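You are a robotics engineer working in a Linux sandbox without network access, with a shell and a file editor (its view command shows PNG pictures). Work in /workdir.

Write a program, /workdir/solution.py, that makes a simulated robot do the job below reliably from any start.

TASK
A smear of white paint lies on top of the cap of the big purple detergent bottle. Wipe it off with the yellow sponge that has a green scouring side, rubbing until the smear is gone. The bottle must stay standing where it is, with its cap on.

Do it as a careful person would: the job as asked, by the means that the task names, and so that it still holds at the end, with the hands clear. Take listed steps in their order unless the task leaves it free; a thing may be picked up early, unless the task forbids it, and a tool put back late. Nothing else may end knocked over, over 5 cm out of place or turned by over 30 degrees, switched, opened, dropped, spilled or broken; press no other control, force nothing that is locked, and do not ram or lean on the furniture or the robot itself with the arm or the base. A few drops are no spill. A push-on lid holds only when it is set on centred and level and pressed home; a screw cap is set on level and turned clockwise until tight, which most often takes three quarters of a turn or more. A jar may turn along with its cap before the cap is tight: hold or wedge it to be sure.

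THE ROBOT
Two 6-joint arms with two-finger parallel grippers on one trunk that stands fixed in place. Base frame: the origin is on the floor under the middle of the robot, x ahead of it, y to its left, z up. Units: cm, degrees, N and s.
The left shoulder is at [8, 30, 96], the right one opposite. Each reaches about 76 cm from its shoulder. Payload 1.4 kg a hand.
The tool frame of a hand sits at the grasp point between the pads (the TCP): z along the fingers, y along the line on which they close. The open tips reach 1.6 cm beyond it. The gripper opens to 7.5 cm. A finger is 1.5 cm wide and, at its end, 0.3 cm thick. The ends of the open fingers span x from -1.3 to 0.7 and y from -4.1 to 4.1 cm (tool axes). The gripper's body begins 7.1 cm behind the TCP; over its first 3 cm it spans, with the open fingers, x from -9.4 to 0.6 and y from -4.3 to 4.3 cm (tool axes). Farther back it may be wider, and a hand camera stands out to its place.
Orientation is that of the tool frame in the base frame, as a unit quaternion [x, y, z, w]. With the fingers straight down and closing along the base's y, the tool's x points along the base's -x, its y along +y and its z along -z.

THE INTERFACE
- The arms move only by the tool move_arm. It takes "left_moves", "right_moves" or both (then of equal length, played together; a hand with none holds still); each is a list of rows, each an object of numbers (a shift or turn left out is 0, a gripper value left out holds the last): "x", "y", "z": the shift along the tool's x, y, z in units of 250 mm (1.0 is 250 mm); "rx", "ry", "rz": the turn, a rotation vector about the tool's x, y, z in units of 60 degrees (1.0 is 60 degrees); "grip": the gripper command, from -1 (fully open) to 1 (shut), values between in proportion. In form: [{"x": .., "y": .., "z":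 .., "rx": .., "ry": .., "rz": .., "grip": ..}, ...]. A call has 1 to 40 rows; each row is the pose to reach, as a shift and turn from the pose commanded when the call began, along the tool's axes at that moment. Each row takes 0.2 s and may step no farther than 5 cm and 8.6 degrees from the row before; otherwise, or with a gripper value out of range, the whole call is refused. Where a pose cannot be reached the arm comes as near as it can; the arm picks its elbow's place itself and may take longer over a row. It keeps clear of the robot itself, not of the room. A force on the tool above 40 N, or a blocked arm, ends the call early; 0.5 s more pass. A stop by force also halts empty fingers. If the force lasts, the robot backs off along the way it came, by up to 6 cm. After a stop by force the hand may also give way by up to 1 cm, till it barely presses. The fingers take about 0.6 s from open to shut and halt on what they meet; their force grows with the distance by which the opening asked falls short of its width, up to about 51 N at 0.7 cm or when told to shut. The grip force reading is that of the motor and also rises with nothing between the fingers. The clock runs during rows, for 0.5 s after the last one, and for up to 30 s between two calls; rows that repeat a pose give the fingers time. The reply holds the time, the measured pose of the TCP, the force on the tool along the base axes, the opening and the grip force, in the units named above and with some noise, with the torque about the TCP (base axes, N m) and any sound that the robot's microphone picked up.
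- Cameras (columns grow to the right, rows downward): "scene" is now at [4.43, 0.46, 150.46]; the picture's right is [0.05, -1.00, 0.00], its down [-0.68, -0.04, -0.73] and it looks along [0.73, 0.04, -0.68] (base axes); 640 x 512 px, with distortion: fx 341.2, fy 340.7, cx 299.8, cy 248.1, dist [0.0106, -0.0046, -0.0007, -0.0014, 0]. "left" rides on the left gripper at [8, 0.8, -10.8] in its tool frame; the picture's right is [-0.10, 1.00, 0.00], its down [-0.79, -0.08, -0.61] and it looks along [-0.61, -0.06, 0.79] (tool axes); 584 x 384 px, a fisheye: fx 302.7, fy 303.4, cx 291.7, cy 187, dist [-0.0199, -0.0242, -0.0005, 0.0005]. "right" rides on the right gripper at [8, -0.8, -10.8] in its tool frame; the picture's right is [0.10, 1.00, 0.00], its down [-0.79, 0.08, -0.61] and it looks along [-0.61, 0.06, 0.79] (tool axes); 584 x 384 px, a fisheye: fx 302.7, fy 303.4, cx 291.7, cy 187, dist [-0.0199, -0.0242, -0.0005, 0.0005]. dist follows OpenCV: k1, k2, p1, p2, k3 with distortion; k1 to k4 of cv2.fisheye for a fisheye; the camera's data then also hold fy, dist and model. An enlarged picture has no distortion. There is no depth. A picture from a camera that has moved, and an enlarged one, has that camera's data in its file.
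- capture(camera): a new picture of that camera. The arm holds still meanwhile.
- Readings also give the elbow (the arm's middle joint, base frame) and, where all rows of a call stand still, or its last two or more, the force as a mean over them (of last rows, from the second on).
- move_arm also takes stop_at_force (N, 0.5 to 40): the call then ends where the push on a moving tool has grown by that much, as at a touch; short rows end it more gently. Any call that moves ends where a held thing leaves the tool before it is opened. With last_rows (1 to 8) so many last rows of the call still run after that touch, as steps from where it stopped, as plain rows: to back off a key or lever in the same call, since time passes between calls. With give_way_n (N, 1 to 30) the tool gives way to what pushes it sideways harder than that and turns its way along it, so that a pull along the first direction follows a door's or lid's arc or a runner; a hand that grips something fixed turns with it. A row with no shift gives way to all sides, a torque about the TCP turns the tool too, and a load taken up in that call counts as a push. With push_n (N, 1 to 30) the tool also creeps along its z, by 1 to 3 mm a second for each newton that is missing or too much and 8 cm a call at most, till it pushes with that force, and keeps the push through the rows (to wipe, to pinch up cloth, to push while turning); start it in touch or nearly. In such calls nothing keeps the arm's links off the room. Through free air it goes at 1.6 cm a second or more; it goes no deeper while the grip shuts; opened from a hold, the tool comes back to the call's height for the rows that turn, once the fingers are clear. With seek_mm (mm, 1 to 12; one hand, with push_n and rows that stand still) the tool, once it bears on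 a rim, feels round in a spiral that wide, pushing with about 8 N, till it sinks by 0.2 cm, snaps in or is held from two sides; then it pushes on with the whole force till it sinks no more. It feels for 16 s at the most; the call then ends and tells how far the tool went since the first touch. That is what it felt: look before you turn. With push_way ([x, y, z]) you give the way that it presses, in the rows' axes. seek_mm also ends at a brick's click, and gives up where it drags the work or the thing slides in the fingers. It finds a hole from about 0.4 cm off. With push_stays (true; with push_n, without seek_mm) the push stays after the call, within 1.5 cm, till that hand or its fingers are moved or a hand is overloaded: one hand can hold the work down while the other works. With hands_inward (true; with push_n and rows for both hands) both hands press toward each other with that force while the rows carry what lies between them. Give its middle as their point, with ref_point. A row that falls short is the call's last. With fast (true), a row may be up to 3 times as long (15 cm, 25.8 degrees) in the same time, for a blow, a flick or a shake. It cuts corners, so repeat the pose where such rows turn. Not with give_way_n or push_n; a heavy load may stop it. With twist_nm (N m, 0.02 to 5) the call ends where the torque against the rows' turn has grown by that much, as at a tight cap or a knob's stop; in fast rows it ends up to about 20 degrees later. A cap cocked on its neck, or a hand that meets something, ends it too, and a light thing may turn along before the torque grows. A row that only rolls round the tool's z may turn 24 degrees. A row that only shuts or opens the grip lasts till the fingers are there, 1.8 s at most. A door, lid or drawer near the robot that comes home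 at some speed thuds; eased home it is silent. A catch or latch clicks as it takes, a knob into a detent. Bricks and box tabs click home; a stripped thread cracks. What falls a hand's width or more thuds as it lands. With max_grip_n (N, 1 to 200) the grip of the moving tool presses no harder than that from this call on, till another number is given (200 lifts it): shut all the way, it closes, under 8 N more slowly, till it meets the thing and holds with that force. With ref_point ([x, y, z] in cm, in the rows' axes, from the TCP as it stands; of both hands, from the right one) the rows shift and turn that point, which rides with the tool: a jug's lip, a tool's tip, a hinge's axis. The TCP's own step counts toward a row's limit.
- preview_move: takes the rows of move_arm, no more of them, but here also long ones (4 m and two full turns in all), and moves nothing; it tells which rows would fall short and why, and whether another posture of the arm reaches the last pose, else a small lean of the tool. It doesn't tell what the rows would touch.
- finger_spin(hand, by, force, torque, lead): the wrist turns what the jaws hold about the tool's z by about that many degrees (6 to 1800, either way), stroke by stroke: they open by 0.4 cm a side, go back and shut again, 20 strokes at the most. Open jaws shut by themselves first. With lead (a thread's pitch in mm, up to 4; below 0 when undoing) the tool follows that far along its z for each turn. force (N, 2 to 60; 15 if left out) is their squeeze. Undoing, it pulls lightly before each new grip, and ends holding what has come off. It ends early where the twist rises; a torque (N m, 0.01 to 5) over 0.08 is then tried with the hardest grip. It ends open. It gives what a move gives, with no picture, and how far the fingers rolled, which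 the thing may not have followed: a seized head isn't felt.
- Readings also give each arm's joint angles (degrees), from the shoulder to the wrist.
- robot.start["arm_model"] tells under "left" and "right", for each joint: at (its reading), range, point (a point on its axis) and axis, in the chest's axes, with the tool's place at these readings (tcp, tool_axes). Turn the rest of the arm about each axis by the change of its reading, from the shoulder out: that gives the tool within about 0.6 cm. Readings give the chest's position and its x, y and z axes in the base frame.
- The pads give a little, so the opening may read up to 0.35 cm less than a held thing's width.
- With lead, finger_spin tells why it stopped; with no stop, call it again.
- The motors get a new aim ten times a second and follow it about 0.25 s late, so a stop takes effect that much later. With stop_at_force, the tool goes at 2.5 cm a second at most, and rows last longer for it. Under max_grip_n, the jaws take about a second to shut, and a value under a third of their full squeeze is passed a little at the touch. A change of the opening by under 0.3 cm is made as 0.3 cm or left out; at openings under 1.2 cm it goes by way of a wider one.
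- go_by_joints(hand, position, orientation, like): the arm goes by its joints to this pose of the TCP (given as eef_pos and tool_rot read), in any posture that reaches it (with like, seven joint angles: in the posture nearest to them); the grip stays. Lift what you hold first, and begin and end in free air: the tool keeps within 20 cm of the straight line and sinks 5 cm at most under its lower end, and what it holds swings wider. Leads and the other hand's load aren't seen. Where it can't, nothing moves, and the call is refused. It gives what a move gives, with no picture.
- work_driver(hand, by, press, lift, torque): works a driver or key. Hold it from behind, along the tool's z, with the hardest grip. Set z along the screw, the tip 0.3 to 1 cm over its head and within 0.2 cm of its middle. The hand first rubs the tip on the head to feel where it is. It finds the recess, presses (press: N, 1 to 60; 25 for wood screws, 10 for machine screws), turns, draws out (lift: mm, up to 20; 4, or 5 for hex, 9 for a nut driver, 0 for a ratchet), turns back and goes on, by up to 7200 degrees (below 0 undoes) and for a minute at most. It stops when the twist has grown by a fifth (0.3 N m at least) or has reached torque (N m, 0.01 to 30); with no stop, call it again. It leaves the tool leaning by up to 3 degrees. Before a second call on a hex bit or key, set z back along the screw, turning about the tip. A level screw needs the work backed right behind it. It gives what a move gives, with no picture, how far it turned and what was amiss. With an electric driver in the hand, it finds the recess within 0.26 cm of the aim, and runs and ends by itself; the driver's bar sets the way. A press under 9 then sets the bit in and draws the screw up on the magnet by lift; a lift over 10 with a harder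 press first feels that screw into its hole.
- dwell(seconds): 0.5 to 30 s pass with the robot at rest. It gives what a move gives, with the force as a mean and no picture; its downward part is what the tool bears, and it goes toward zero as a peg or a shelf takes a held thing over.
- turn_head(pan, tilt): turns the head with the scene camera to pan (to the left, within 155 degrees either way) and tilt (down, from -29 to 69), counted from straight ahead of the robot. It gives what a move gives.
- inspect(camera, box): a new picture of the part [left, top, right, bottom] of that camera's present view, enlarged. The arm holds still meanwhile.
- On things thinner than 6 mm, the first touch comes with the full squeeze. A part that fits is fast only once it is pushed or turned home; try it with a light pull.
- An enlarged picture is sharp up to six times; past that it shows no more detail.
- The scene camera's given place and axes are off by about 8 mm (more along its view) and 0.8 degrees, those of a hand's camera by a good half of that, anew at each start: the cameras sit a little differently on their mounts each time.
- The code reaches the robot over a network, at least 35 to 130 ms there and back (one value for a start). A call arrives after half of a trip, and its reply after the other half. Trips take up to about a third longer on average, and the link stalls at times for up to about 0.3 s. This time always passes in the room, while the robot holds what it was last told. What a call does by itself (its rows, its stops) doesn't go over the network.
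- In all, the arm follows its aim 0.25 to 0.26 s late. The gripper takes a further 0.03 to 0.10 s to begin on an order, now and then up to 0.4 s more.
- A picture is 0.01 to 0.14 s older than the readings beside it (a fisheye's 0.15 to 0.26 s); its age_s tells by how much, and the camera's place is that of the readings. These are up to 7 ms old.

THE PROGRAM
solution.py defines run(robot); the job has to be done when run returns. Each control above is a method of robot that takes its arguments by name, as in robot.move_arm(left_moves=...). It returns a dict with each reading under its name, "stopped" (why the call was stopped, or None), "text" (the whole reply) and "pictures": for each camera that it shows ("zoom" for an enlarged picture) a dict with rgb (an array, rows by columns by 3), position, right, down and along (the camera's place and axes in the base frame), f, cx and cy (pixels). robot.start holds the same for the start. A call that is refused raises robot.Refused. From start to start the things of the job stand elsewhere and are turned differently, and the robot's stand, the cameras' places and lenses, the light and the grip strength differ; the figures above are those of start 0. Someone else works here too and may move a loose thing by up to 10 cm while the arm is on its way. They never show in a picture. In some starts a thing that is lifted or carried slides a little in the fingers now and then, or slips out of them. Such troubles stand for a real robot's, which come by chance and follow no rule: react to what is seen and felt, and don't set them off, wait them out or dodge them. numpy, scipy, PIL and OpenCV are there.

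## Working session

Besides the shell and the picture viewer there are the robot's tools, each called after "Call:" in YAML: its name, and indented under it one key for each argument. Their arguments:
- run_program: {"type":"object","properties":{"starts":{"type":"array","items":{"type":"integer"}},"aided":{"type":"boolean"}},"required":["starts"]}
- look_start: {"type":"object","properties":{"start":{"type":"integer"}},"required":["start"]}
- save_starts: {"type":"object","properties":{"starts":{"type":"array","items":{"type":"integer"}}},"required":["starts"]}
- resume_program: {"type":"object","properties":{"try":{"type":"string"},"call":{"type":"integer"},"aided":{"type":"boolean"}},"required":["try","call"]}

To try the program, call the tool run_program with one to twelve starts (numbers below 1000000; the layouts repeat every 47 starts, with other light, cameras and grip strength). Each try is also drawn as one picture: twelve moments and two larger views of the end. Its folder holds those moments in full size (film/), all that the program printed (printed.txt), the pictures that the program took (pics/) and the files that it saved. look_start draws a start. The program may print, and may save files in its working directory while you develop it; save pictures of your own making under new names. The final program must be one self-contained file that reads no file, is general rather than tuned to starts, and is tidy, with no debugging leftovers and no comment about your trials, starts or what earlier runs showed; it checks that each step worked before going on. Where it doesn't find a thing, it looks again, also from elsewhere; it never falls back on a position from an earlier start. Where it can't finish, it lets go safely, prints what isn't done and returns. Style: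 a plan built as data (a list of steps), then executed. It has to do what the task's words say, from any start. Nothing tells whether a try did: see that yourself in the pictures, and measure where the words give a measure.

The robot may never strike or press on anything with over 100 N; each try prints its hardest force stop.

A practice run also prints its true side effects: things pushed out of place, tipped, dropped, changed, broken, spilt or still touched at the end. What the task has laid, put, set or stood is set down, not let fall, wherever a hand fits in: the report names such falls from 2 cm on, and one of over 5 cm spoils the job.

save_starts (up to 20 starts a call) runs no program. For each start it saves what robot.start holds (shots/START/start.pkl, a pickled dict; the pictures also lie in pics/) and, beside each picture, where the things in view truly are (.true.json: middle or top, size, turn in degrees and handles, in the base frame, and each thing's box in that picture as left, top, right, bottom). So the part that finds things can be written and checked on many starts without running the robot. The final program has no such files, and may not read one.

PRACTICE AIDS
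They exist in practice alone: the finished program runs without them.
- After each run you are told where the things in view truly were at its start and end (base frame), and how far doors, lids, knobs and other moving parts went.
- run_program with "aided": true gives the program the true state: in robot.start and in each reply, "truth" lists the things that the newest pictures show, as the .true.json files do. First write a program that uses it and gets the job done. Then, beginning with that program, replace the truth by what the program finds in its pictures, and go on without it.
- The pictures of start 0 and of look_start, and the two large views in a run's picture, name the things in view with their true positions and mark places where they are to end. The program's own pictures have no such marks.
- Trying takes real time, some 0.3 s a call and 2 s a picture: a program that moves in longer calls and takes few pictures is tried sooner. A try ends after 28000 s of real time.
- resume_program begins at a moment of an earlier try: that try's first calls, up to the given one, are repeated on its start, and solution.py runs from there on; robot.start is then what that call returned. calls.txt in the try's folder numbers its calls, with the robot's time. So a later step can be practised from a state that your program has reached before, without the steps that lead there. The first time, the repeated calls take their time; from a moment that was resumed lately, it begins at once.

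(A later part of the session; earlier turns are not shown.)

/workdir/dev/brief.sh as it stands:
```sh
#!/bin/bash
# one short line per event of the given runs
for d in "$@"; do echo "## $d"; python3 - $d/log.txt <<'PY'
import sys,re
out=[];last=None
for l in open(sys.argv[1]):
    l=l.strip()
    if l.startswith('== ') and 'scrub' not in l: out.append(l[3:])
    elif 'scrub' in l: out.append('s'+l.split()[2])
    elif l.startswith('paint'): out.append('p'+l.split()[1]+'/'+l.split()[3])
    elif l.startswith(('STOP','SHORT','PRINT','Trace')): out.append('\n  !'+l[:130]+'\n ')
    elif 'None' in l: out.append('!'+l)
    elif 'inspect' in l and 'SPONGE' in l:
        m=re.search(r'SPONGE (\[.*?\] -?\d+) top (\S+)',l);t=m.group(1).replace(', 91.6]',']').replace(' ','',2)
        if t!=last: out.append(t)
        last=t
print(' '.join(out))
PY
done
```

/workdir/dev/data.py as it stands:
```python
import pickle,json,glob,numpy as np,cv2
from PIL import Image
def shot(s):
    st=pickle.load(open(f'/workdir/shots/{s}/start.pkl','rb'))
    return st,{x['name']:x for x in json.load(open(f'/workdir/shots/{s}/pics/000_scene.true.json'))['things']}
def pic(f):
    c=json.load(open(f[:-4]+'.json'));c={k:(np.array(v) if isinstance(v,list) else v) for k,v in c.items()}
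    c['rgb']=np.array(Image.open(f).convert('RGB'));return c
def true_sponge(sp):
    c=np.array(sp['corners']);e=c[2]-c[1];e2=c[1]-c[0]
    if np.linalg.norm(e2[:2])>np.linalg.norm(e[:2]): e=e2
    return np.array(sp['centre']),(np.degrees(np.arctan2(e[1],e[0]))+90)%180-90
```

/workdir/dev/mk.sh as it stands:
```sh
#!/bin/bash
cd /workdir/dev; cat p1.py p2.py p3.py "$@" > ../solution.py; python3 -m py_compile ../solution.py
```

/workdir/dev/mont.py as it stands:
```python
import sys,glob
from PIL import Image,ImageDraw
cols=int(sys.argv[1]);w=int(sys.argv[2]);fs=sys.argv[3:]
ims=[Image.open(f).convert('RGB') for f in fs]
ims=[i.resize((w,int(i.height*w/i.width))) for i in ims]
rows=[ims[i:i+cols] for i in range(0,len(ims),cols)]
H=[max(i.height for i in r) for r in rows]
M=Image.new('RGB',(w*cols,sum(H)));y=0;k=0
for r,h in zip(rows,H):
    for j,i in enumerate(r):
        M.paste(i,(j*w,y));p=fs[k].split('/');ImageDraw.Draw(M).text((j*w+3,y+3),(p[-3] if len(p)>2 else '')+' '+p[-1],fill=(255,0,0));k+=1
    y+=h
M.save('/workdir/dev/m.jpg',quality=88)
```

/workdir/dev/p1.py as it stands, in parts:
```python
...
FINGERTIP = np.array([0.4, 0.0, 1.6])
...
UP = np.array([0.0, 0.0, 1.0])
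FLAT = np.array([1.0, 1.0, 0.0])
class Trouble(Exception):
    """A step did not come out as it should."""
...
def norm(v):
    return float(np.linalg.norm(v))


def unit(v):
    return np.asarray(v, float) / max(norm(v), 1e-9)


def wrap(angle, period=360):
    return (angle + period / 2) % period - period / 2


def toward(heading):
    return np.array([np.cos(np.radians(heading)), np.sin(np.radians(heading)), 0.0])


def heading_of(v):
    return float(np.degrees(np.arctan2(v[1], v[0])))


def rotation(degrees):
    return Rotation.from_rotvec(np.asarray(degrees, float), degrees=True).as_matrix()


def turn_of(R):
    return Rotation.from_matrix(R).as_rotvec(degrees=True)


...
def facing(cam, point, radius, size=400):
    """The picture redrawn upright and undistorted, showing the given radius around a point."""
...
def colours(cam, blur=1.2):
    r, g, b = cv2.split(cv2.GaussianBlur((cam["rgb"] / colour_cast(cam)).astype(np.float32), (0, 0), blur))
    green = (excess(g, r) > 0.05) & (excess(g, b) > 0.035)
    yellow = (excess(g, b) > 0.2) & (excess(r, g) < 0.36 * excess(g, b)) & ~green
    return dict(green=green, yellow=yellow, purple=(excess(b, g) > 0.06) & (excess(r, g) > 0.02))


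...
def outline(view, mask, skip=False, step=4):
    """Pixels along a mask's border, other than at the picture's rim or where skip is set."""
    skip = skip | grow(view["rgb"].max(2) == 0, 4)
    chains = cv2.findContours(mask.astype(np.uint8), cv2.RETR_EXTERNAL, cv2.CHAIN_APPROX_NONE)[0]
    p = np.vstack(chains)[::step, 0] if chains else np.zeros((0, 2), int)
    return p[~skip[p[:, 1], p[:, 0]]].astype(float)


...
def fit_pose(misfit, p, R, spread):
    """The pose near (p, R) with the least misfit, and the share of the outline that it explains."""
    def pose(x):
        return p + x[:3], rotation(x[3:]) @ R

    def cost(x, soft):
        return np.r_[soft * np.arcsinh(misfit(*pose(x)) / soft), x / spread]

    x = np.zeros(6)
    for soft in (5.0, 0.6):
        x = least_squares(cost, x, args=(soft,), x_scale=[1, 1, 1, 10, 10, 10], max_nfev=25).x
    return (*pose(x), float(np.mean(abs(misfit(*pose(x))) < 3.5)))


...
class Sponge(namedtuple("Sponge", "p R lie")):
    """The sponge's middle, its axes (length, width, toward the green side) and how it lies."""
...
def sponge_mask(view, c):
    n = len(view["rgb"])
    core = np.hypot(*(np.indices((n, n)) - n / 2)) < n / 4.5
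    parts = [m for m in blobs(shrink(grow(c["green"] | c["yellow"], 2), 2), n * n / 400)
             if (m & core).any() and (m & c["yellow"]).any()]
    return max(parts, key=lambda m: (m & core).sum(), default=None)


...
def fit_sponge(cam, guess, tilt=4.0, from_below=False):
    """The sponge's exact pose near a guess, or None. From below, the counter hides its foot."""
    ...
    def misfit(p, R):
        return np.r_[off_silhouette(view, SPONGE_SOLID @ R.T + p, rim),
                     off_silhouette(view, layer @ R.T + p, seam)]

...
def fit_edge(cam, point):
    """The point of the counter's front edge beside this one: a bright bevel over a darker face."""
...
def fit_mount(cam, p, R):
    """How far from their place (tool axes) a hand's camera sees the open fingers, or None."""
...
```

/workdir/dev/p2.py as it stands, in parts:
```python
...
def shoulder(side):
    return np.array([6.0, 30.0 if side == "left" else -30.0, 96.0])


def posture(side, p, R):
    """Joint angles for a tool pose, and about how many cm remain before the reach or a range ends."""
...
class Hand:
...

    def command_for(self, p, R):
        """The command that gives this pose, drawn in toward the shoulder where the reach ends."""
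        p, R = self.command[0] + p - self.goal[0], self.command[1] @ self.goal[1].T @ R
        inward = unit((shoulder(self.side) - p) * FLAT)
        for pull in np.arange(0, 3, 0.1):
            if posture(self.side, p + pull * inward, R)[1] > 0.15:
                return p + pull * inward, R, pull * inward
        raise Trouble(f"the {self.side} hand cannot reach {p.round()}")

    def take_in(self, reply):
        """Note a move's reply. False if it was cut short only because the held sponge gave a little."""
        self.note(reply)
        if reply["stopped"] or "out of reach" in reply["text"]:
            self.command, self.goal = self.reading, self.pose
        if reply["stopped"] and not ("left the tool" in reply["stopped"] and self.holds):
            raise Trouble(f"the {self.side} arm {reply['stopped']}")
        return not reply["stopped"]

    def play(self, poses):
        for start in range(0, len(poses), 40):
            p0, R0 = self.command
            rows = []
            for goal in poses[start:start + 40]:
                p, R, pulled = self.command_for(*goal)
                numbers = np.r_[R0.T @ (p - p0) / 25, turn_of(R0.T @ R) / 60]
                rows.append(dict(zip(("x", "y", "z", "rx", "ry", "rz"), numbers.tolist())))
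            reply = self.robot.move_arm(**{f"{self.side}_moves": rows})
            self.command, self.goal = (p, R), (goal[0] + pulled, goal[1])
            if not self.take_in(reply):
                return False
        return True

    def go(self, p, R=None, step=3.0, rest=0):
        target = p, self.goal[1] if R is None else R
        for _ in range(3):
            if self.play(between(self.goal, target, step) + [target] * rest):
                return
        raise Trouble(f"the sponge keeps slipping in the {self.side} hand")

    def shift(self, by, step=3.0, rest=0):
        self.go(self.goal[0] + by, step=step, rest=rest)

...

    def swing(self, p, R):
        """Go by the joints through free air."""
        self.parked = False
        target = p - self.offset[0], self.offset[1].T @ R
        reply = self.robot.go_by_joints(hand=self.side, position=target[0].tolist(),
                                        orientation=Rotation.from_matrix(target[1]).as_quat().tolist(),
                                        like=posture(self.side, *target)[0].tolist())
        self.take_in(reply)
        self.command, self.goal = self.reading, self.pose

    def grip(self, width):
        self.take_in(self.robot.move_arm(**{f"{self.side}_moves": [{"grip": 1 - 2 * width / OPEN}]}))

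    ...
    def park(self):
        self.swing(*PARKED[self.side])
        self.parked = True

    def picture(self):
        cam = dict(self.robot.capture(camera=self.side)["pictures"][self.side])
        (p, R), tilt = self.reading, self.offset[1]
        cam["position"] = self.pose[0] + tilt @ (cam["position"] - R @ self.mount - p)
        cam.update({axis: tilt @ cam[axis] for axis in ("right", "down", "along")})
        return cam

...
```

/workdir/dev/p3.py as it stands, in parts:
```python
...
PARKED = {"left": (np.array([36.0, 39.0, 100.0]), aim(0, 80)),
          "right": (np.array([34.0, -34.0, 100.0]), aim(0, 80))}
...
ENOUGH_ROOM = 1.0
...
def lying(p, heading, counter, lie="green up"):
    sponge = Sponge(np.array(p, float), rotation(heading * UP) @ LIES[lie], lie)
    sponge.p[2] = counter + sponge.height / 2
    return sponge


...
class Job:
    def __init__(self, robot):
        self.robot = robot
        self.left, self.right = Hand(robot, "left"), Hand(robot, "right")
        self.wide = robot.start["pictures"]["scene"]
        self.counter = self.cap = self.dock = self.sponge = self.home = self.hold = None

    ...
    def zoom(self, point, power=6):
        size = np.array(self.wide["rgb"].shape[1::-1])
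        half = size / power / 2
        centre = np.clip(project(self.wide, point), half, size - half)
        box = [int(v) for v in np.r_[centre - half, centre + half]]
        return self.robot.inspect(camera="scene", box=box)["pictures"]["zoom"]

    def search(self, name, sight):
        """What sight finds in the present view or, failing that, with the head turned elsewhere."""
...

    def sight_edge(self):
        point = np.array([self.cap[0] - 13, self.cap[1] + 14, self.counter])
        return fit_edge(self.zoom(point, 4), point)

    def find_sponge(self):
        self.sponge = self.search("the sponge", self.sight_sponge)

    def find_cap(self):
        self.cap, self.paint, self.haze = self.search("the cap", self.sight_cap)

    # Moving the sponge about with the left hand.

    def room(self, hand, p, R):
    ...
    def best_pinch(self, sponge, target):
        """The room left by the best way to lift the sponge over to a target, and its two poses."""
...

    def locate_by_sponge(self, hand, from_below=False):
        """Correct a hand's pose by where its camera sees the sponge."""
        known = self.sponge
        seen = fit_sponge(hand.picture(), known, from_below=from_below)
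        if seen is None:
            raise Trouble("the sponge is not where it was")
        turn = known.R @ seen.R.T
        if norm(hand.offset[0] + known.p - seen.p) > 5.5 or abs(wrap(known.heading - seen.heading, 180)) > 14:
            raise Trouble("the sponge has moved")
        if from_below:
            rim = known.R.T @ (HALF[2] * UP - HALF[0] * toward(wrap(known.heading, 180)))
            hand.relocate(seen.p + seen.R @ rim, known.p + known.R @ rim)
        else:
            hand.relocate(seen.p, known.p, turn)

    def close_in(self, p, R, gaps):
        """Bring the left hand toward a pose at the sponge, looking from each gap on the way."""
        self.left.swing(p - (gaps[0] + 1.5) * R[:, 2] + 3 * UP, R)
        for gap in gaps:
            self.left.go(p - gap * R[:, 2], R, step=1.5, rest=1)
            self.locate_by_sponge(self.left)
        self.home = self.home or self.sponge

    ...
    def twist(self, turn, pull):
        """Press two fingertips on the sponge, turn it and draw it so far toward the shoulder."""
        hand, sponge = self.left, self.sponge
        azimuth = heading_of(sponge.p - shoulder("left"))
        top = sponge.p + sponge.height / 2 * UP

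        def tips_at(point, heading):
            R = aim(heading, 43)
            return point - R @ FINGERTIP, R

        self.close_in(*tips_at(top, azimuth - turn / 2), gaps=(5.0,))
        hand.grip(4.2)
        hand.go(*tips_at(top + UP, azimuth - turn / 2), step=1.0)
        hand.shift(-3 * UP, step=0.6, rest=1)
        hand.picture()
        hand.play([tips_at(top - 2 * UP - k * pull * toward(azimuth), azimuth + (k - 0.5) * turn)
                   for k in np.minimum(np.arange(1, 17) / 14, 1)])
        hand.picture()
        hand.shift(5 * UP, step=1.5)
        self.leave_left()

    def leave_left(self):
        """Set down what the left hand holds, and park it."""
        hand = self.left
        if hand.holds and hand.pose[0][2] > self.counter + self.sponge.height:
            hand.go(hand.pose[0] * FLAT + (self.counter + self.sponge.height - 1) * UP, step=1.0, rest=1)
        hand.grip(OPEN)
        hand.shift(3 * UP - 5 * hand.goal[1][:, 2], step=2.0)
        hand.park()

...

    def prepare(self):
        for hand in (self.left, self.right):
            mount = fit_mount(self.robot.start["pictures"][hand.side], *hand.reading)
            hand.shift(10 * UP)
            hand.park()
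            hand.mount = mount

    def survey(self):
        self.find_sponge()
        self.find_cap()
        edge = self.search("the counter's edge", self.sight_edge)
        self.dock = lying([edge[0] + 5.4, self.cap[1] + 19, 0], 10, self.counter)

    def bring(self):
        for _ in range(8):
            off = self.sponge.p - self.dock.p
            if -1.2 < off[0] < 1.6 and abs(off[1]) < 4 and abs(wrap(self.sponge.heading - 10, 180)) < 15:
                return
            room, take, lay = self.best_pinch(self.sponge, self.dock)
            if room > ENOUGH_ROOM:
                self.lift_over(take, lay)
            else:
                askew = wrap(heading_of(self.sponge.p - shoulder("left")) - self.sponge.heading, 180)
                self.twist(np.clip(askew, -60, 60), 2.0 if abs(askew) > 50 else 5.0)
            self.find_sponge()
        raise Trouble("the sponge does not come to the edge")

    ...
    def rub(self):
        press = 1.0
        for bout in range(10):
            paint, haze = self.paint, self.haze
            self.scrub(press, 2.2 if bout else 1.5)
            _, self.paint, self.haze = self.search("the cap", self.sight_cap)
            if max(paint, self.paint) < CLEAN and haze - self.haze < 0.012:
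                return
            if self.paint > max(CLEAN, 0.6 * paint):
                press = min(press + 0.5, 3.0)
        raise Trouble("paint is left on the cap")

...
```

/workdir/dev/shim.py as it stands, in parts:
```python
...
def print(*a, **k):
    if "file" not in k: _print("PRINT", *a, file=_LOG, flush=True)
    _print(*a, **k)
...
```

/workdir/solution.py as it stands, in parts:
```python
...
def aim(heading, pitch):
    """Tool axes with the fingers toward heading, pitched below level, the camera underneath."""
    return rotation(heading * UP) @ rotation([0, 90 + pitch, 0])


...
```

```bash
cd /workdir/runs; ../dev/brief.sh 014_*
```

```text
## 014_start0
[53.5,18.3]88 p0.9405/0.464 twist 60.0 2.0 !fit_sponge None 
  !PRINT Could not bring the sponge to the edge: the sponge is not where it was
  withdraw p0.9398/0.450 twist 60.0 2.0 !fit_sponge None 
  !PRINT Could not bring the sponge to the edge: the sponge is not where it was
  withdraw p0.9383/0.444 twist 60.0 2.0 !fit_sponge None 
  !PRINT Could not bring the sponge to the edge: the sponge is not where it was
  withdraw p0.9391/0.445 twist 60.0 2.0 !fit_sponge None 
  !PRINT Could not bring the sponge to the edge: the sponge is not where it was
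  withdraw p0.9391/0.445 twist 60.0 2.0 !fit_sponge None 
  !PRINT Could not bring the sponge to the edge: the sponge is not where it was
  withdraw p0.9383/0.446 twist 60.0 2.0 !fit_sponge None 
  !PRINT Could not bring the sponge to the edge: the sponge is not where it was
  withdraw 
  !PRINT Not done: bring the sponge to the edge; take the sponge flat; carry it over the cap; rub the paint off; lay the sponge down;
 
## 014_start12
[67.2,5.9]16 p0.9648/0.489 twist -36.3 5.0 
  !PRINT Could not bring the sponge to the edge: it found no way there; nothing moved
  withdraw 
  !Traceback (most recent call last):
  
  !Traceback (most recent call last):
  
  !PRINT EXC Trouble('the left hand cannot reach [ 35.  39. 108.]')
 
## 014_start2
[62.2,18.0]74 p0.9589/0.483 twist -60.0 2.0 [60.8,18.4]14 lift_over [51.7,14.5]6 
  !STOP stopped in row 1 (right hand): the held thing left the tool; the commanded pose is now the measured one [7.51, 0.0, 4.49, 10.
  [51.8,14.8,91.7] 4 p0.9563/0.469 s1.0 [61.9,-14.3,121.1] 21 p0.0543/0.108 s1.0 [62.0,-14.2,121.3] 22 p0.0000/0.056 s1.0 [61.9,-14.3,121.1] 21 p0.0000/0.050 [52.6,14.1]6 lift_over 
  !STOP stopped in row 1 (left hand): the held thing left the tool; the commanded pose is now the measured one [4.44, 6.3, 7.48, 0.0]
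  [62.2,17.6]20 twist 60.0 0.0 [63.1,17.2]75 p0.0000/0.048 
  !PRINT Done: the cap is clean and the sponge is laid down.
 
## 014_start28
[58.4,6.5]56 p0.9515/0.471 twist -60.0 2.0 [57.7,7.3]5 lift_over [51.9,9.1]10 [51.9,9.2,91.7] 9 p0.9519/0.451 s1.0 [61.5,-19.3,122.2] 18 p0.1652/0.127 s1.0 [61.6,-19.6,122.6] 17 p0.0000/0.053 s1.0 [61.3,-19.7,122.5] 17 p0.0000/0.044 [52.9,8.8]10 lift_over [58.9,6.8]25 twist 38.0 0.0 [59.5,6.2]59 p0.0000/0.043 
  !PRINT Done: the cap is clean and the sponge is laid down.
 
```

```bash
cd /workdir/runs; sed -n '18,26p' 014_start0/log.txt | cut -c1-170; grep -A12 "== twist" 014_start2/log.txt | head -14 | cut -c1-150; python3 ../dev/mont.py 3 440 $(ls 014_start0/pics/*_left.png | sed -n 2p) $(ls 014_start2/pics/*_left.png | sed -n 2,4p) $(ls 014_start28/pics/*_left.png | sed -n '2p;4p')
```

```text
     fit_edge [46.1  9.3 89.1]
==== bring
== twist 60.0 2.0
  [11] t7 l swing goal[ 49.5  22.6 101.6] off[0. 0. 0.] rot[0. 0. 0.] lag[0. 0. 0.] w7.5 g0.0 room12.1
  [12] t8 l play goal[50.1 21.8 97.1] off[-0.1  0.   0. ] rot[-0.1 -0.1 -0.3] lag[-0.1  0.   0. ] w7.5 g0.0 room14.1
  [13] capture left SPONGE [53.5, 18.3, 91.6] 88 top 93.2 LID [60.0, -5.0, 116.6]
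     fit_sponge None
PRINT Could not bring the sponge to the edge: the sponge is not where it was
== withdraw
== twist -60.0 2.0
  [11] t8 l swing goal[ 57.8  14.5 102.8] off[0. 0. 0.] rot[0. 0. 0.] lag[0. 0. 0.] w7.51 g0.1 room3.7
  [12] t9 l play goal[59.1 15.2 98.1] off[0.  0.3 0.3] rot[-0.1 -0.4  0.6] lag[0.  0.3 0.3] w7.51 g0.0 room5.1
  [13] capture left SPONGE [62.2, 18.0, 91.6] 74 top 93.2 LID [60.0, -5.0, 116.6]
     fit_sponge [62.6 17.6 92.8] h74.7 up[-2.3  1.  57.2] green up
     relocate by [ 0.8 -1.1 -1.1] offset[ 1.  -1.1 -1. ] tilt[ 1.1  2.3 -1.5] pose[60.1 14.3 97.5]
  [14] t11 l grip goal[60.1 14.3 97.5] off[ 0.   0.  -0.1] rot[-0.  -0.1  0.1] lag[0.1 0.3 0.2] w4.21 g0.1 room5.1
  [15] t12 l play goal[62.6 16.2 95.7] off[ 0.   0.1 -0.1] rot[-0.  -0.2  0.4] lag[0.1 0.4 0.3] w4.21 g0.0 room5.3
  [16] t14 l play goal[62.6 16.2 92.7] off[0.9 0.  1.5] rot[-0.2 -2.8  0.6] lag[1.  0.3 1.8] w4.21 g0.2 room6.5
  [17] capture left SPONGE [62.6, 18.0, 91.7] 75 top 94.0 LID [60.0, -5.0, 116.6]
  [18] t18 l play goal[60.8 17.6 92.7] off[ 1.4 -0.2  1.7] rot[-0.6 -4.4  0.2] lag[1.4 0.1 2. ] w4.21 g0.0 room8.4
  [19] capture left SPONGE [61.8, 18.3, 91.6] 16 top 93.2 LID [60.0, -5.0, 116.6]
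  [20] t20 l play goal[60.8 17.6 97.7] off[ 0.  -0.  -0.5] rot[-0.   0.3  0.1] lag[ 0.   0.2 -0.2] w4.21 g0.2 room6.2
--
```

View /workdir/dev/m.jpg

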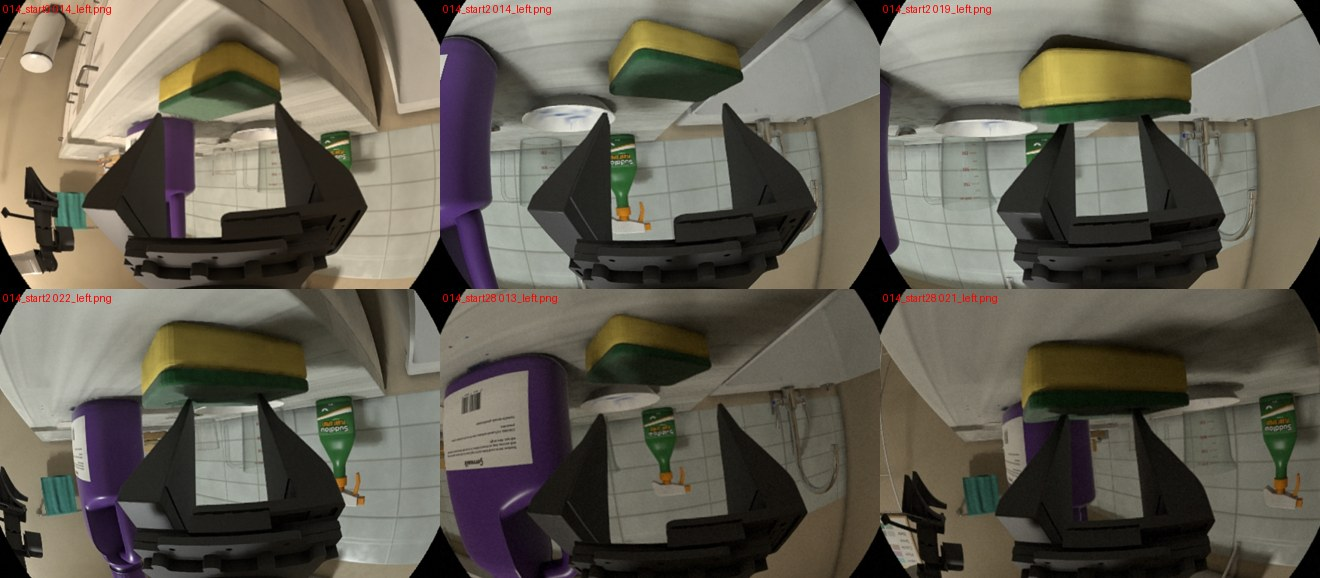

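```bash
cd /workdir/dev; cat > t9.py <<'EOF'
exec(open('p1.py').read())
from data import *
import sys
np.set_printoptions(precision=2,suppress=True,linewidth=200)
def dbg(cam,guess,**k):
    view=facing(cam,guess.p,8.5);c=colours(view);mask=sponge_mask(view,c)
    im=view['rgb'].copy();o=(view['rgb']/view['cast']).clip(0,255).astype(np.uint8)
    o[c['green']]=(0,160,0);o[c['yellow']]=(255,255,0)
    if mask is not None:
        for x,y in outline(view,mask,step=1).astype(int): im[y,x]=(255,0,0)
    S=fit_sponge(cam,guess,**k);print('cast',view['cast'],S and (S.p,S.heading))
    return np.hstack([im,o])
if __name__=='__main__':
    cam=pic('../runs/014_start0/pics/014_left.png')
    im=dbg(cam,Sponge(np.array([53.5,18.3,91.6]),rotation(88*UP),'green up'));Image.fromarray(im).save('m.jpg')
    v=facing(cam,np.array([53.5,18.3,91.6]),8.5)
    for y in range(100,300,20): print(y,v['rgb'][y,200],v['rgb'][y,120],v['rgb'][y,30])
EOF
python3 t9.py
```

```text
cast [1.09 1.02 0.89] (array([53.84, 17.82, 92.24]), 87.38849526876932)
100 [106  96  78] [85 78 64] [99 88 68]
120 [179 174 149] [180 168 146] [193 179 156]
140 [117 132 102] [50 54 35] [205 192 166]
160 [66 73 53] [49 54 36] [193 180 156]
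180 [40 45 28] [31 43 22] [179 167 143]
200 [29 41 21] [92 70 24] [117 105  85]
220 [116  91  34] [112  86  31] [93 83 65]
240 [112  88  33] [101  78  28] [102  90  69]
260 [92 71 26] [56 47 33] [100  87  66]
280 [91 80 64] [109  98  80] [100  88  67]
```

View /workdir/dev/m.jpg

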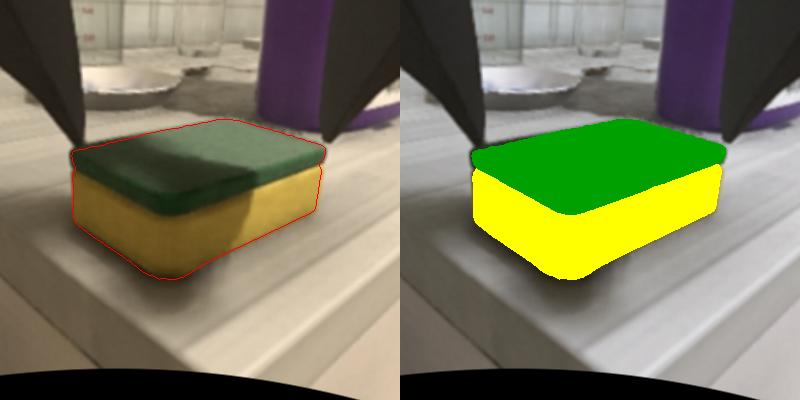

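```bash
cd /workdir/dev; grep "fit_\|paint" ../runs/014_start0/log.txt | head -5; cat > t10.py <<'EOF'
exec(open('p1.py').read())
from data import *
np.set_printoptions(precision=2,suppress=True,linewidth=200)
_fp=fit_pose
def fit_pose(*a):
    o=_fp(*a);print('  fit',o[0],turn_of(o[1]),o[2]);return o
_l=likeness
def likeness(*a):
    o=_l(*a);print('  like',o);return o
cam=pic('../runs/014_start0/pics/014_left.png')
for d in ([0,0,0],[1,-1,-1],[1.5,0,-1],[0,1,-1],[-1,0,-1],[0,-2,-1]):
    fit_sponge(cam,Sponge(np.array([53.5,18.3,91.6])+d,rotation(88*UP),'green up'))
EOF
python3 t10.py
```

```text
     fit_mount [0.2 0.  0.4]
     fit_mount [-0.3  0.4 -0.3]
     fit_sponge [53.4 18.6 90.7] h88.5 up[ 1.   0.2 57.3] green up
     fit_cap [ 59.8  -4.7 118. ]
     paint 0.9405 haze 0.464
  fit [53.84 17.82 92.24] [-1.84 -1.11 87.39] 0.9162790697674419
  like 0.9619317987481616
  fit [53.84 17.81 92.24] [-1.91 -1.02 87.37] 0.8931623931623932
  like 0.9627591798911155
  fit [53.82 17.81 92.25] [-1.77 -1.19 87.57] 0.8961038961038961
  like 0.9633691991296832
  fit [53.83 17.81 92.25] [-1.72 -1.11 87.73] 0.9345794392523364
  like 0.9625754246451118
  fit [53.82 17.82 92.25] [-1.72 -1.22 87.79] 0.9162790697674419
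  like 0.9596838217527873
  fit [53.82 17.82 92.25] [-1.8  -1.09 87.55] 0.8898305084745762
  like 0.9629629629629629
```

```bash
cd /workdir/dev; cat >> t10.py <<'EOF'
print('exact')
for f in sorted(glob.glob('../runs/014_start0/pics/*_left.png'))[1:4]:
    cam=pic(f);cam['position']=cam['position']-aim(-44,43)@[.2,0,.4]
    print(f,fit_sponge(cam,Sponge(np.array([53.4,18.6,90.7]),rotation(88.5*UP),'green up')) is not None)
EOF
python3 t10.py | tail -10; cat ../runs/014_start0/pics/014_left.json; grep -n "def fit_sponge" -A24 ../solution.py | tail -14
```

```text
  fit [53.82 17.82 92.25] [-1.8  -1.09 87.55] 0.8898305084745762
  like 0.9629629629629629
exact
  fit [53.73 17.9  92.66] [-1.79 -1.27 87.62] 0.9144144144144144
  like 0.9623466457843906
../runs/014_start0/pics/014_left.png True
  fit [52.07 18.93 92.71] [36.9  12.41 97.76] 0.4298642533936652
../runs/014_start0/pics/027_left.png False
  fit [52.21 18.88 92.78] [36.58 11.99 97.22] 0.43243243243243246
../runs/014_start0/pics/040_left.png False
{"position": [40.93, 31.69, 98.58], "right": [0.7367, 0.6722, 0.0733], "down": [0.0085, -0.1177, 0.993], "along": [0.6761, -0.731, -0.0925], "f": 302.7, "cx": 291.7, "cy": 187.0, "fy": 303.4, "dist": [-0.0199, -0.0242, -0.0005, 0.0005], "model": "fisheye", "age_s": 0.196}316-        return None
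317-    layer = GREEN_SOLID if green_in_front(cam, guess.p, guess.R) else YELLOW_SOLID
318-
319-    def misfit(p, R):
320-        return np.r_[off_silhouette(view, SPONGE_SOLID @ R.T + p, rim),
321-                     off_silhouette(view, layer @ R.T + p, seam)]
322-
323-    p, R, share = fit_pose(misfit, guess.p, guess.R, [6, 6, 6, tilt, tilt, tilt if from_below else 90])
324-    good = share > 0.75 and likeness(view, c, mask, p, R) > (0.35 if from_below else 0.8)
325-    return Sponge(p, R, guess.lie) if good else None
326-
327-
328-def cap_spot(cam, counter):
329-    """Roughly where a wide picture shows the top of the largest purple thing."""
```

```bash
cd /workdir/dev; python3 - <<'EOF'
s=open('p1.py').read()
old=s[s.index('    def cost(x, soft):'):s.index('    return (*pose(x), float(')]
new='''    def cost(x, soft, stiffness):
        return np.r_[soft * np.arcsinh(misfit(*pose(x)) / soft), x / spread * np.repeat([1, stiffness], 3)]

    x = np.zeros(6)
    for stage in ((5.0, 300), (2.0, 8), (0.6, 1)):
        x = least_squares(cost, x, args=stage, x_scale=[1, 1, 1, 10, 10, 10], max_nfev=25).x
'''
s=s.replace(old,new);open('p1.py','w').write(s)
EOF
python3 t10.py | tail -9; python3 t5.py | tail -17
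cat > t11.py <<'EOF'
exec(open('p1.py').read());exec(open('p2.py').read());exec(open('p3.py').read())
from data import *
np.set_printoptions(precision=1,suppress=True,linewidth=200)
class H: side='left'
for s in range(47):
    st,t=shot(s);C,a=true_sponge(t['sponge']);B=np.array(t['laundry detergent']['centre']);B[2]=118.6
    j=Job.__new__(Job);j.left=H;j.cap=B;j.counter=90
    S=lying(C,a,90);dock=lying([B[0]-8.6,B[1]+19,0],10,90)
    room=j.best_pinch(S,dock)[0]
    if room>2.5: continue
    az=heading_of(C-shoulder('left'));askew=wrap(az-a,180);turn=np.clip(askew,-60,60);top=C+1.62*UP
    def tips(p,h,pt=43):
        R=aim(h,pt);return p-R@FINGERTIP,R
    p,R=tips(top,az-turn/2)
    print(s,C[:2],'%.0f room %.1f askew %.0f'%(a,room,askew),np.array([j.room(H,p+d,R) for d in (-6.5*R[:,2]+3*UP,-5*R[:,2],UP,-2*UP)]),'aligned %.1f'%j.best_pinch(lying(C,az,90),dock)[0],'straight %.1f'%j.room(H,*tips(top+UP,az)))
EOF
python3 t11.py
```

```text
  fit [53.73 17.9  92.66] [-1.79 -1.27 87.62] 0.9144144144144144
  like 0.9623466457843906
../runs/014_start0/pics/014_left.png True
  fit [53.71 17.85 92.77] [-2.03 -1.29 87.44] 0.9140271493212669
  like 0.961669533608127
../runs/014_start0/pics/027_left.png True
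  fit [53.74 17.91 92.85] [-1.96 -1.41 87.77] 0.9279279279279279
  like 0.962288011932942
../runs/014_start0/pics/040_left.png True
15 [2.27 0.84 0.23] 0.9 [-0.62 -0.3   0.19] edge -14.02
2 [ 1.26 -1.5   0.11] -0.5 [-1.06  0.06  0.46] edge -14.06
0 [-0.08  0.32 -0.86] 0.3 [ 0.03 -0.02  0.22] edge -13.82
1 [-1.07  1.11 -0.53] 0.4 [-0.11 -0.34  0.08] edge -13.81
10 [ 1.48  0.54 -1.12] 0.4 [-0.22 -0.02 -0.01] edge -13.87
11 [ 0.45 -0.23 -0.88] 0.3 [-0.44  0.07  0.37] edge -13.89
12 [1.19 1.6  1.21] 0.2 [-0.62 -0.22  0.  ] edge -14.07
3 [ 0.58  0.71 -0.61] -0.2 [-0.48  0.08  0.41] edge -13.88
4 [ 0.4   0.13 -0.02] -0.0 [-0.5   0.01  0.4 ] edge -13.9
5 [ 0.35 -0.21  0.96] 1.0 [-0.67  0.02  0.4 ] edge -13.97
6 [ 0.09 -0.59  0.67] -0.2 [-0.44 -0.39 -0.04] edge -14.04
7 [-0.07 -0.64 -0.93] 0.5 [-0.11  0.02  0.35] edge -13.81
8 [ 0.81  0.05 -1.06] 1.2 [-0.36 -0.15  0.31] edge -13.96
9 [ 1.75  0.69 -0.04] -1.1 [-0.94 -0.13  0.3 ] edge -14.09
[ 0.54  0.04 -0.16]
(array([52.86, 11.45, 89.14]), array([-2.43,  8.08, 31.56]))
[ 61.35 -10.22 116.98]
0 [53.5 18.3] 88 room -0.5 askew 78 [11.6 13.5 12.6 14. ] aligned 8.9 straight 12.9
1 [62.2 10.7] -86 room -5.2 askew 67 [3.4 4.8 3.4 4.5] aligned 4.1 straight 5.5
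2 [62.2 18. ] 74 room -8.5 askew -86 [5.  6.5 5.1 6.3] aligned 5.8 straight 7.3
4 [48.8  6.6] 70 room -2.9 askew 81 [11.7 13.3  9.6  9.6] aligned 6.9 straight 7.5
5 [63.4 10.4] -52 room 1.5 askew 33 [4.5 5.7 3.7 4.9] aligned 4.3 straight 4.4
6 [52.5 18.2] 70 room -3.1 askew -84 [12.2 13.  12.6 12.6] aligned 8.9 straight 13.2
8 [67.3 16.4] -45 room -0.4 askew 33 [2.8 3.9 1.8 2.9] aligned 2.4 straight 2.5
9 [62.2 14.4] -63 room 0.7 askew 48 [5.4 6.8 5.1 6.3] aligned 5.1 straight 6.5
12 [67.2  5.9] 16 room -3.9 askew -38 [-0.1  0.9 -1.2 -0.1] aligned -0.4 straight -0.3
13 [57.6 13.5] 52 room -1.5 askew -70 [7.1 6.9 6.9 6.9] aligned 6.9 straight 7.2
15 [62.9  2.9] 67 room -13.8 askew 87 [0.4 1.7 0.1 1.1] aligned 2.1 straight 2.2
19 [63.9  6.2] 7 room 0.3 askew -29 [3.1 4.2 2.1 3.2] aligned 2.5 straight 2.6
23 [51.  15.5] 60 room 1.4 askew -78 [12.7 14.8 14.  15.2] aligned 8.9 straight 16.0
26 [61.9 13.7] -62 room 1.2 askew 46 [5.7 7.  5.3 6.5] aligned 5.1 straight 6.6
28 [58.4  6.5] 56 room -7.2 askew -80 [5.1 5.2 4.8 4.8] aligned 4.9 straight 5.3
29 [52.4  2.9] 69 room -4.1 askew 81 [8.  9.6 8.4 9.7] aligned 6.8 straight 9.4
33 [60.6  4.5] 89 room -5.8 askew 66 [2.7 4.1 2.6 3.7] aligned 3.4 straight 3.0
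35 [68.8 14.9] -16 room 0.7 askew 2 [2.2 3.1 0.8 1.8] aligned 0.7 straight 0.8
36 [62.3 14.6] 70 room -9.3 askew -86 [4.3 5.7 4.3 5.5] aligned 5.0 straight 6.5
40 [55.6  4.3] -78 room 2.3 askew 50 [7.2 8.7 7.2 8.4] aligned 4.3 straight 8.8
43 [46.1 10.8] 61 room 0.9 askew -87 [13.2 12.6 11.  11. ] aligned 8.9 straight 12.3
44 [63.7 12.1] -48 room 2.2 askew 30 [4.9 6.1 4.1 5.2] aligned 4.5 straight 4.6
```

```bash
cd /workdir/dev; python3 - <<'EOF'
s=open('p2.py').read()
a=s.index('    def command_for('); b=s.index('    def take_in(')
s=s[:a]+'''    def shortfall(self, p, R):
        """The shift toward the shoulder, mostly none, that brings a command within reach."""
        inward = unit((shoulder(self.side) - p) * FLAT)
        for pull in np.arange(0, 3, 0.1):
            if posture(self.side, p + pull * inward, R)[1] > 0.15:
                return pull * inward
        raise Trouble(f"the {self.side} hand cannot reach {p.round()}")

'''+s[b:]
s=s.replace('''                p, R, pulled = self.command_for(*goal)
''','''                p, R = p0 + goal[0] - self.goal[0], R0 @ self.goal[1].T @ goal[1]
                pulled = self.shortfall(p, R)
                p = p + pulled
''')
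a=s.index('    def swing('); b=s.index('    def grip(')
s=s[:a]+'''    def swing(self, p, R):
        """Go by the joints through free air."""
        p, R = p - self.offset[0], self.offset[1].T @ R
        p = p + self.shortfall(p + UP, R)
        reply = self.robot.go_by_joints(hand=self.side, position=p.tolist(),
                                        orientation=Rotation.from_matrix(R).as_quat().tolist(),
                                        like=posture(self.side, p, R)[0].tolist())
        self.parked = False
        self.take_in(reply)
        self.command, self.goal = self.reading, self.pose

'''+s[b:]
open('p2.py','w').write(s)

s=open('p3.py').read()
a=s.index('    def sight_edge('); b=s.index('    def find_sponge(')
s=s[:a]+'''    def sight_edge(self):
        for before in (13, 23, 6):
            point = np.array([self.cap[0] - before, (self.cap[1] + self.sponge.p[1]) / 2, self.counter])
            edge = fit_edge(self.zoom(point, 4), point)
            if edge is not None:
                return edge[0]
        return None

'''+s[b:]
a=s.index('    def locate_by_sponge('); b=s.index('        turn = known.R @ seen.R.T')
s=s[:a]+'''    def locate_by_sponge(self, hand, from_below=False):
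        """Correct a hand's pose by where its camera sees the sponge."""
        known = self.sponge
        seen = fit_sponge(hand.picture(), known, from_below=from_below)
        if seen is None:
            hand.shift(1.2 * UP - 1.5 * hand.goal[1][:, 2], step=1.0, rest=1)
            seen = fit_sponge(hand.picture(), known, from_below=from_below)
        if seen is None:
            raise Trouble("the sponge is not where it was")
'''+s[b:]
a=s.index('        def tips_at('); b=s.index('    def leave_left(')
s=s[:a]+'''        def tips(back, share, height):
            R = aim(azimuth + (share - 0.5) * turn, 43)
            return top - back * ahead - share * pull * toward(azimuth) + height * UP - R @ FINGERTIP, R

        back = max((0.5, 1.5, 2.5), key=lambda back: min(self.room(hand, *tips(back, 0, 1)), ENOUGH_ROOM))
        if min(self.room(hand, *tips(back, share, 0)) for share in (0, 1)) < -1:
            raise Trouble("the left hand cannot get at the sponge")
        self.close_in(*tips(back, 0, 0), gaps=(5.0,))
        hand.grip(4.2)
        hand.go(*tips(back, 0, 1), step=1.0)
        hand.go(*tips(back, 0, -2), step=0.6, rest=1)
        hand.play([tips(back, min(k / 14, 1), -2) for k in range(1, 17)])
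        hand.shift(5 * UP, step=1.5)
        self.leave_left()

'''+s[b:]
s=s.replace('''        top = sponge.p + sponge.height / 2 * UP
''','''        top = sponge.p + sponge.height / 2 * UP
        ahead = toward(azimuth + wrap(sponge.heading - azimuth, 180))
''')
s=s.replace('''        hand.shift(3 * UP - 5 * hand.goal[1][:, 2], step=2.0)
''','''        if hand.pose[0][2] < self.counter + 9:
            hand.shift(3 * UP - 5 * hand.goal[1][:, 2], step=2.0)
''')
a=s.index('    def prepare('); b=s.index('    def bring(')
s=s[:a]+'''    def prepare(self):
        for hand in (self.left, self.right):
            mount = fit_mount(self.robot.start["pictures"][hand.side], *hand.reading)
            hand.go(hand.goal[0] * FLAT + (PARKED[hand.side][0][2] - 2) * UP)
            hand.park()
            if mount is None:
                mount = fit_mount(hand.picture(), *hand.reading)
            if mount is not None:
                hand.mount = mount

    def survey(self):
        self.find_sponge()
        self.find_cap()
        self.edge = self.edge or self.search("the counter's edge", self.sight_edge)
        beside = np.clip(self.sponge.p[1] - self.cap[1], 16.5, 19)
        self.dock = lying([self.edge + 5.2, self.cap[1] + beside, 0], 10, self.counter)

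'''+s[b:]
s=s.replace("self.counter = self.cap = self.dock","self.counter = self.edge = self.cap = self.dock")
s=s.replace('''            _, self.paint, self.haze = self.search("the cap", self.sight_cap)
''','''            cap, self.paint, self.haze = self.search("the cap", self.sight_cap)
            if norm(cap - self.cap) > 2.5:
                raise Trouble("the bottle has moved")
''')
open('p3.py','w').write(s)
EOF
./mk.sh shim.py
```

```text
(no output)
```

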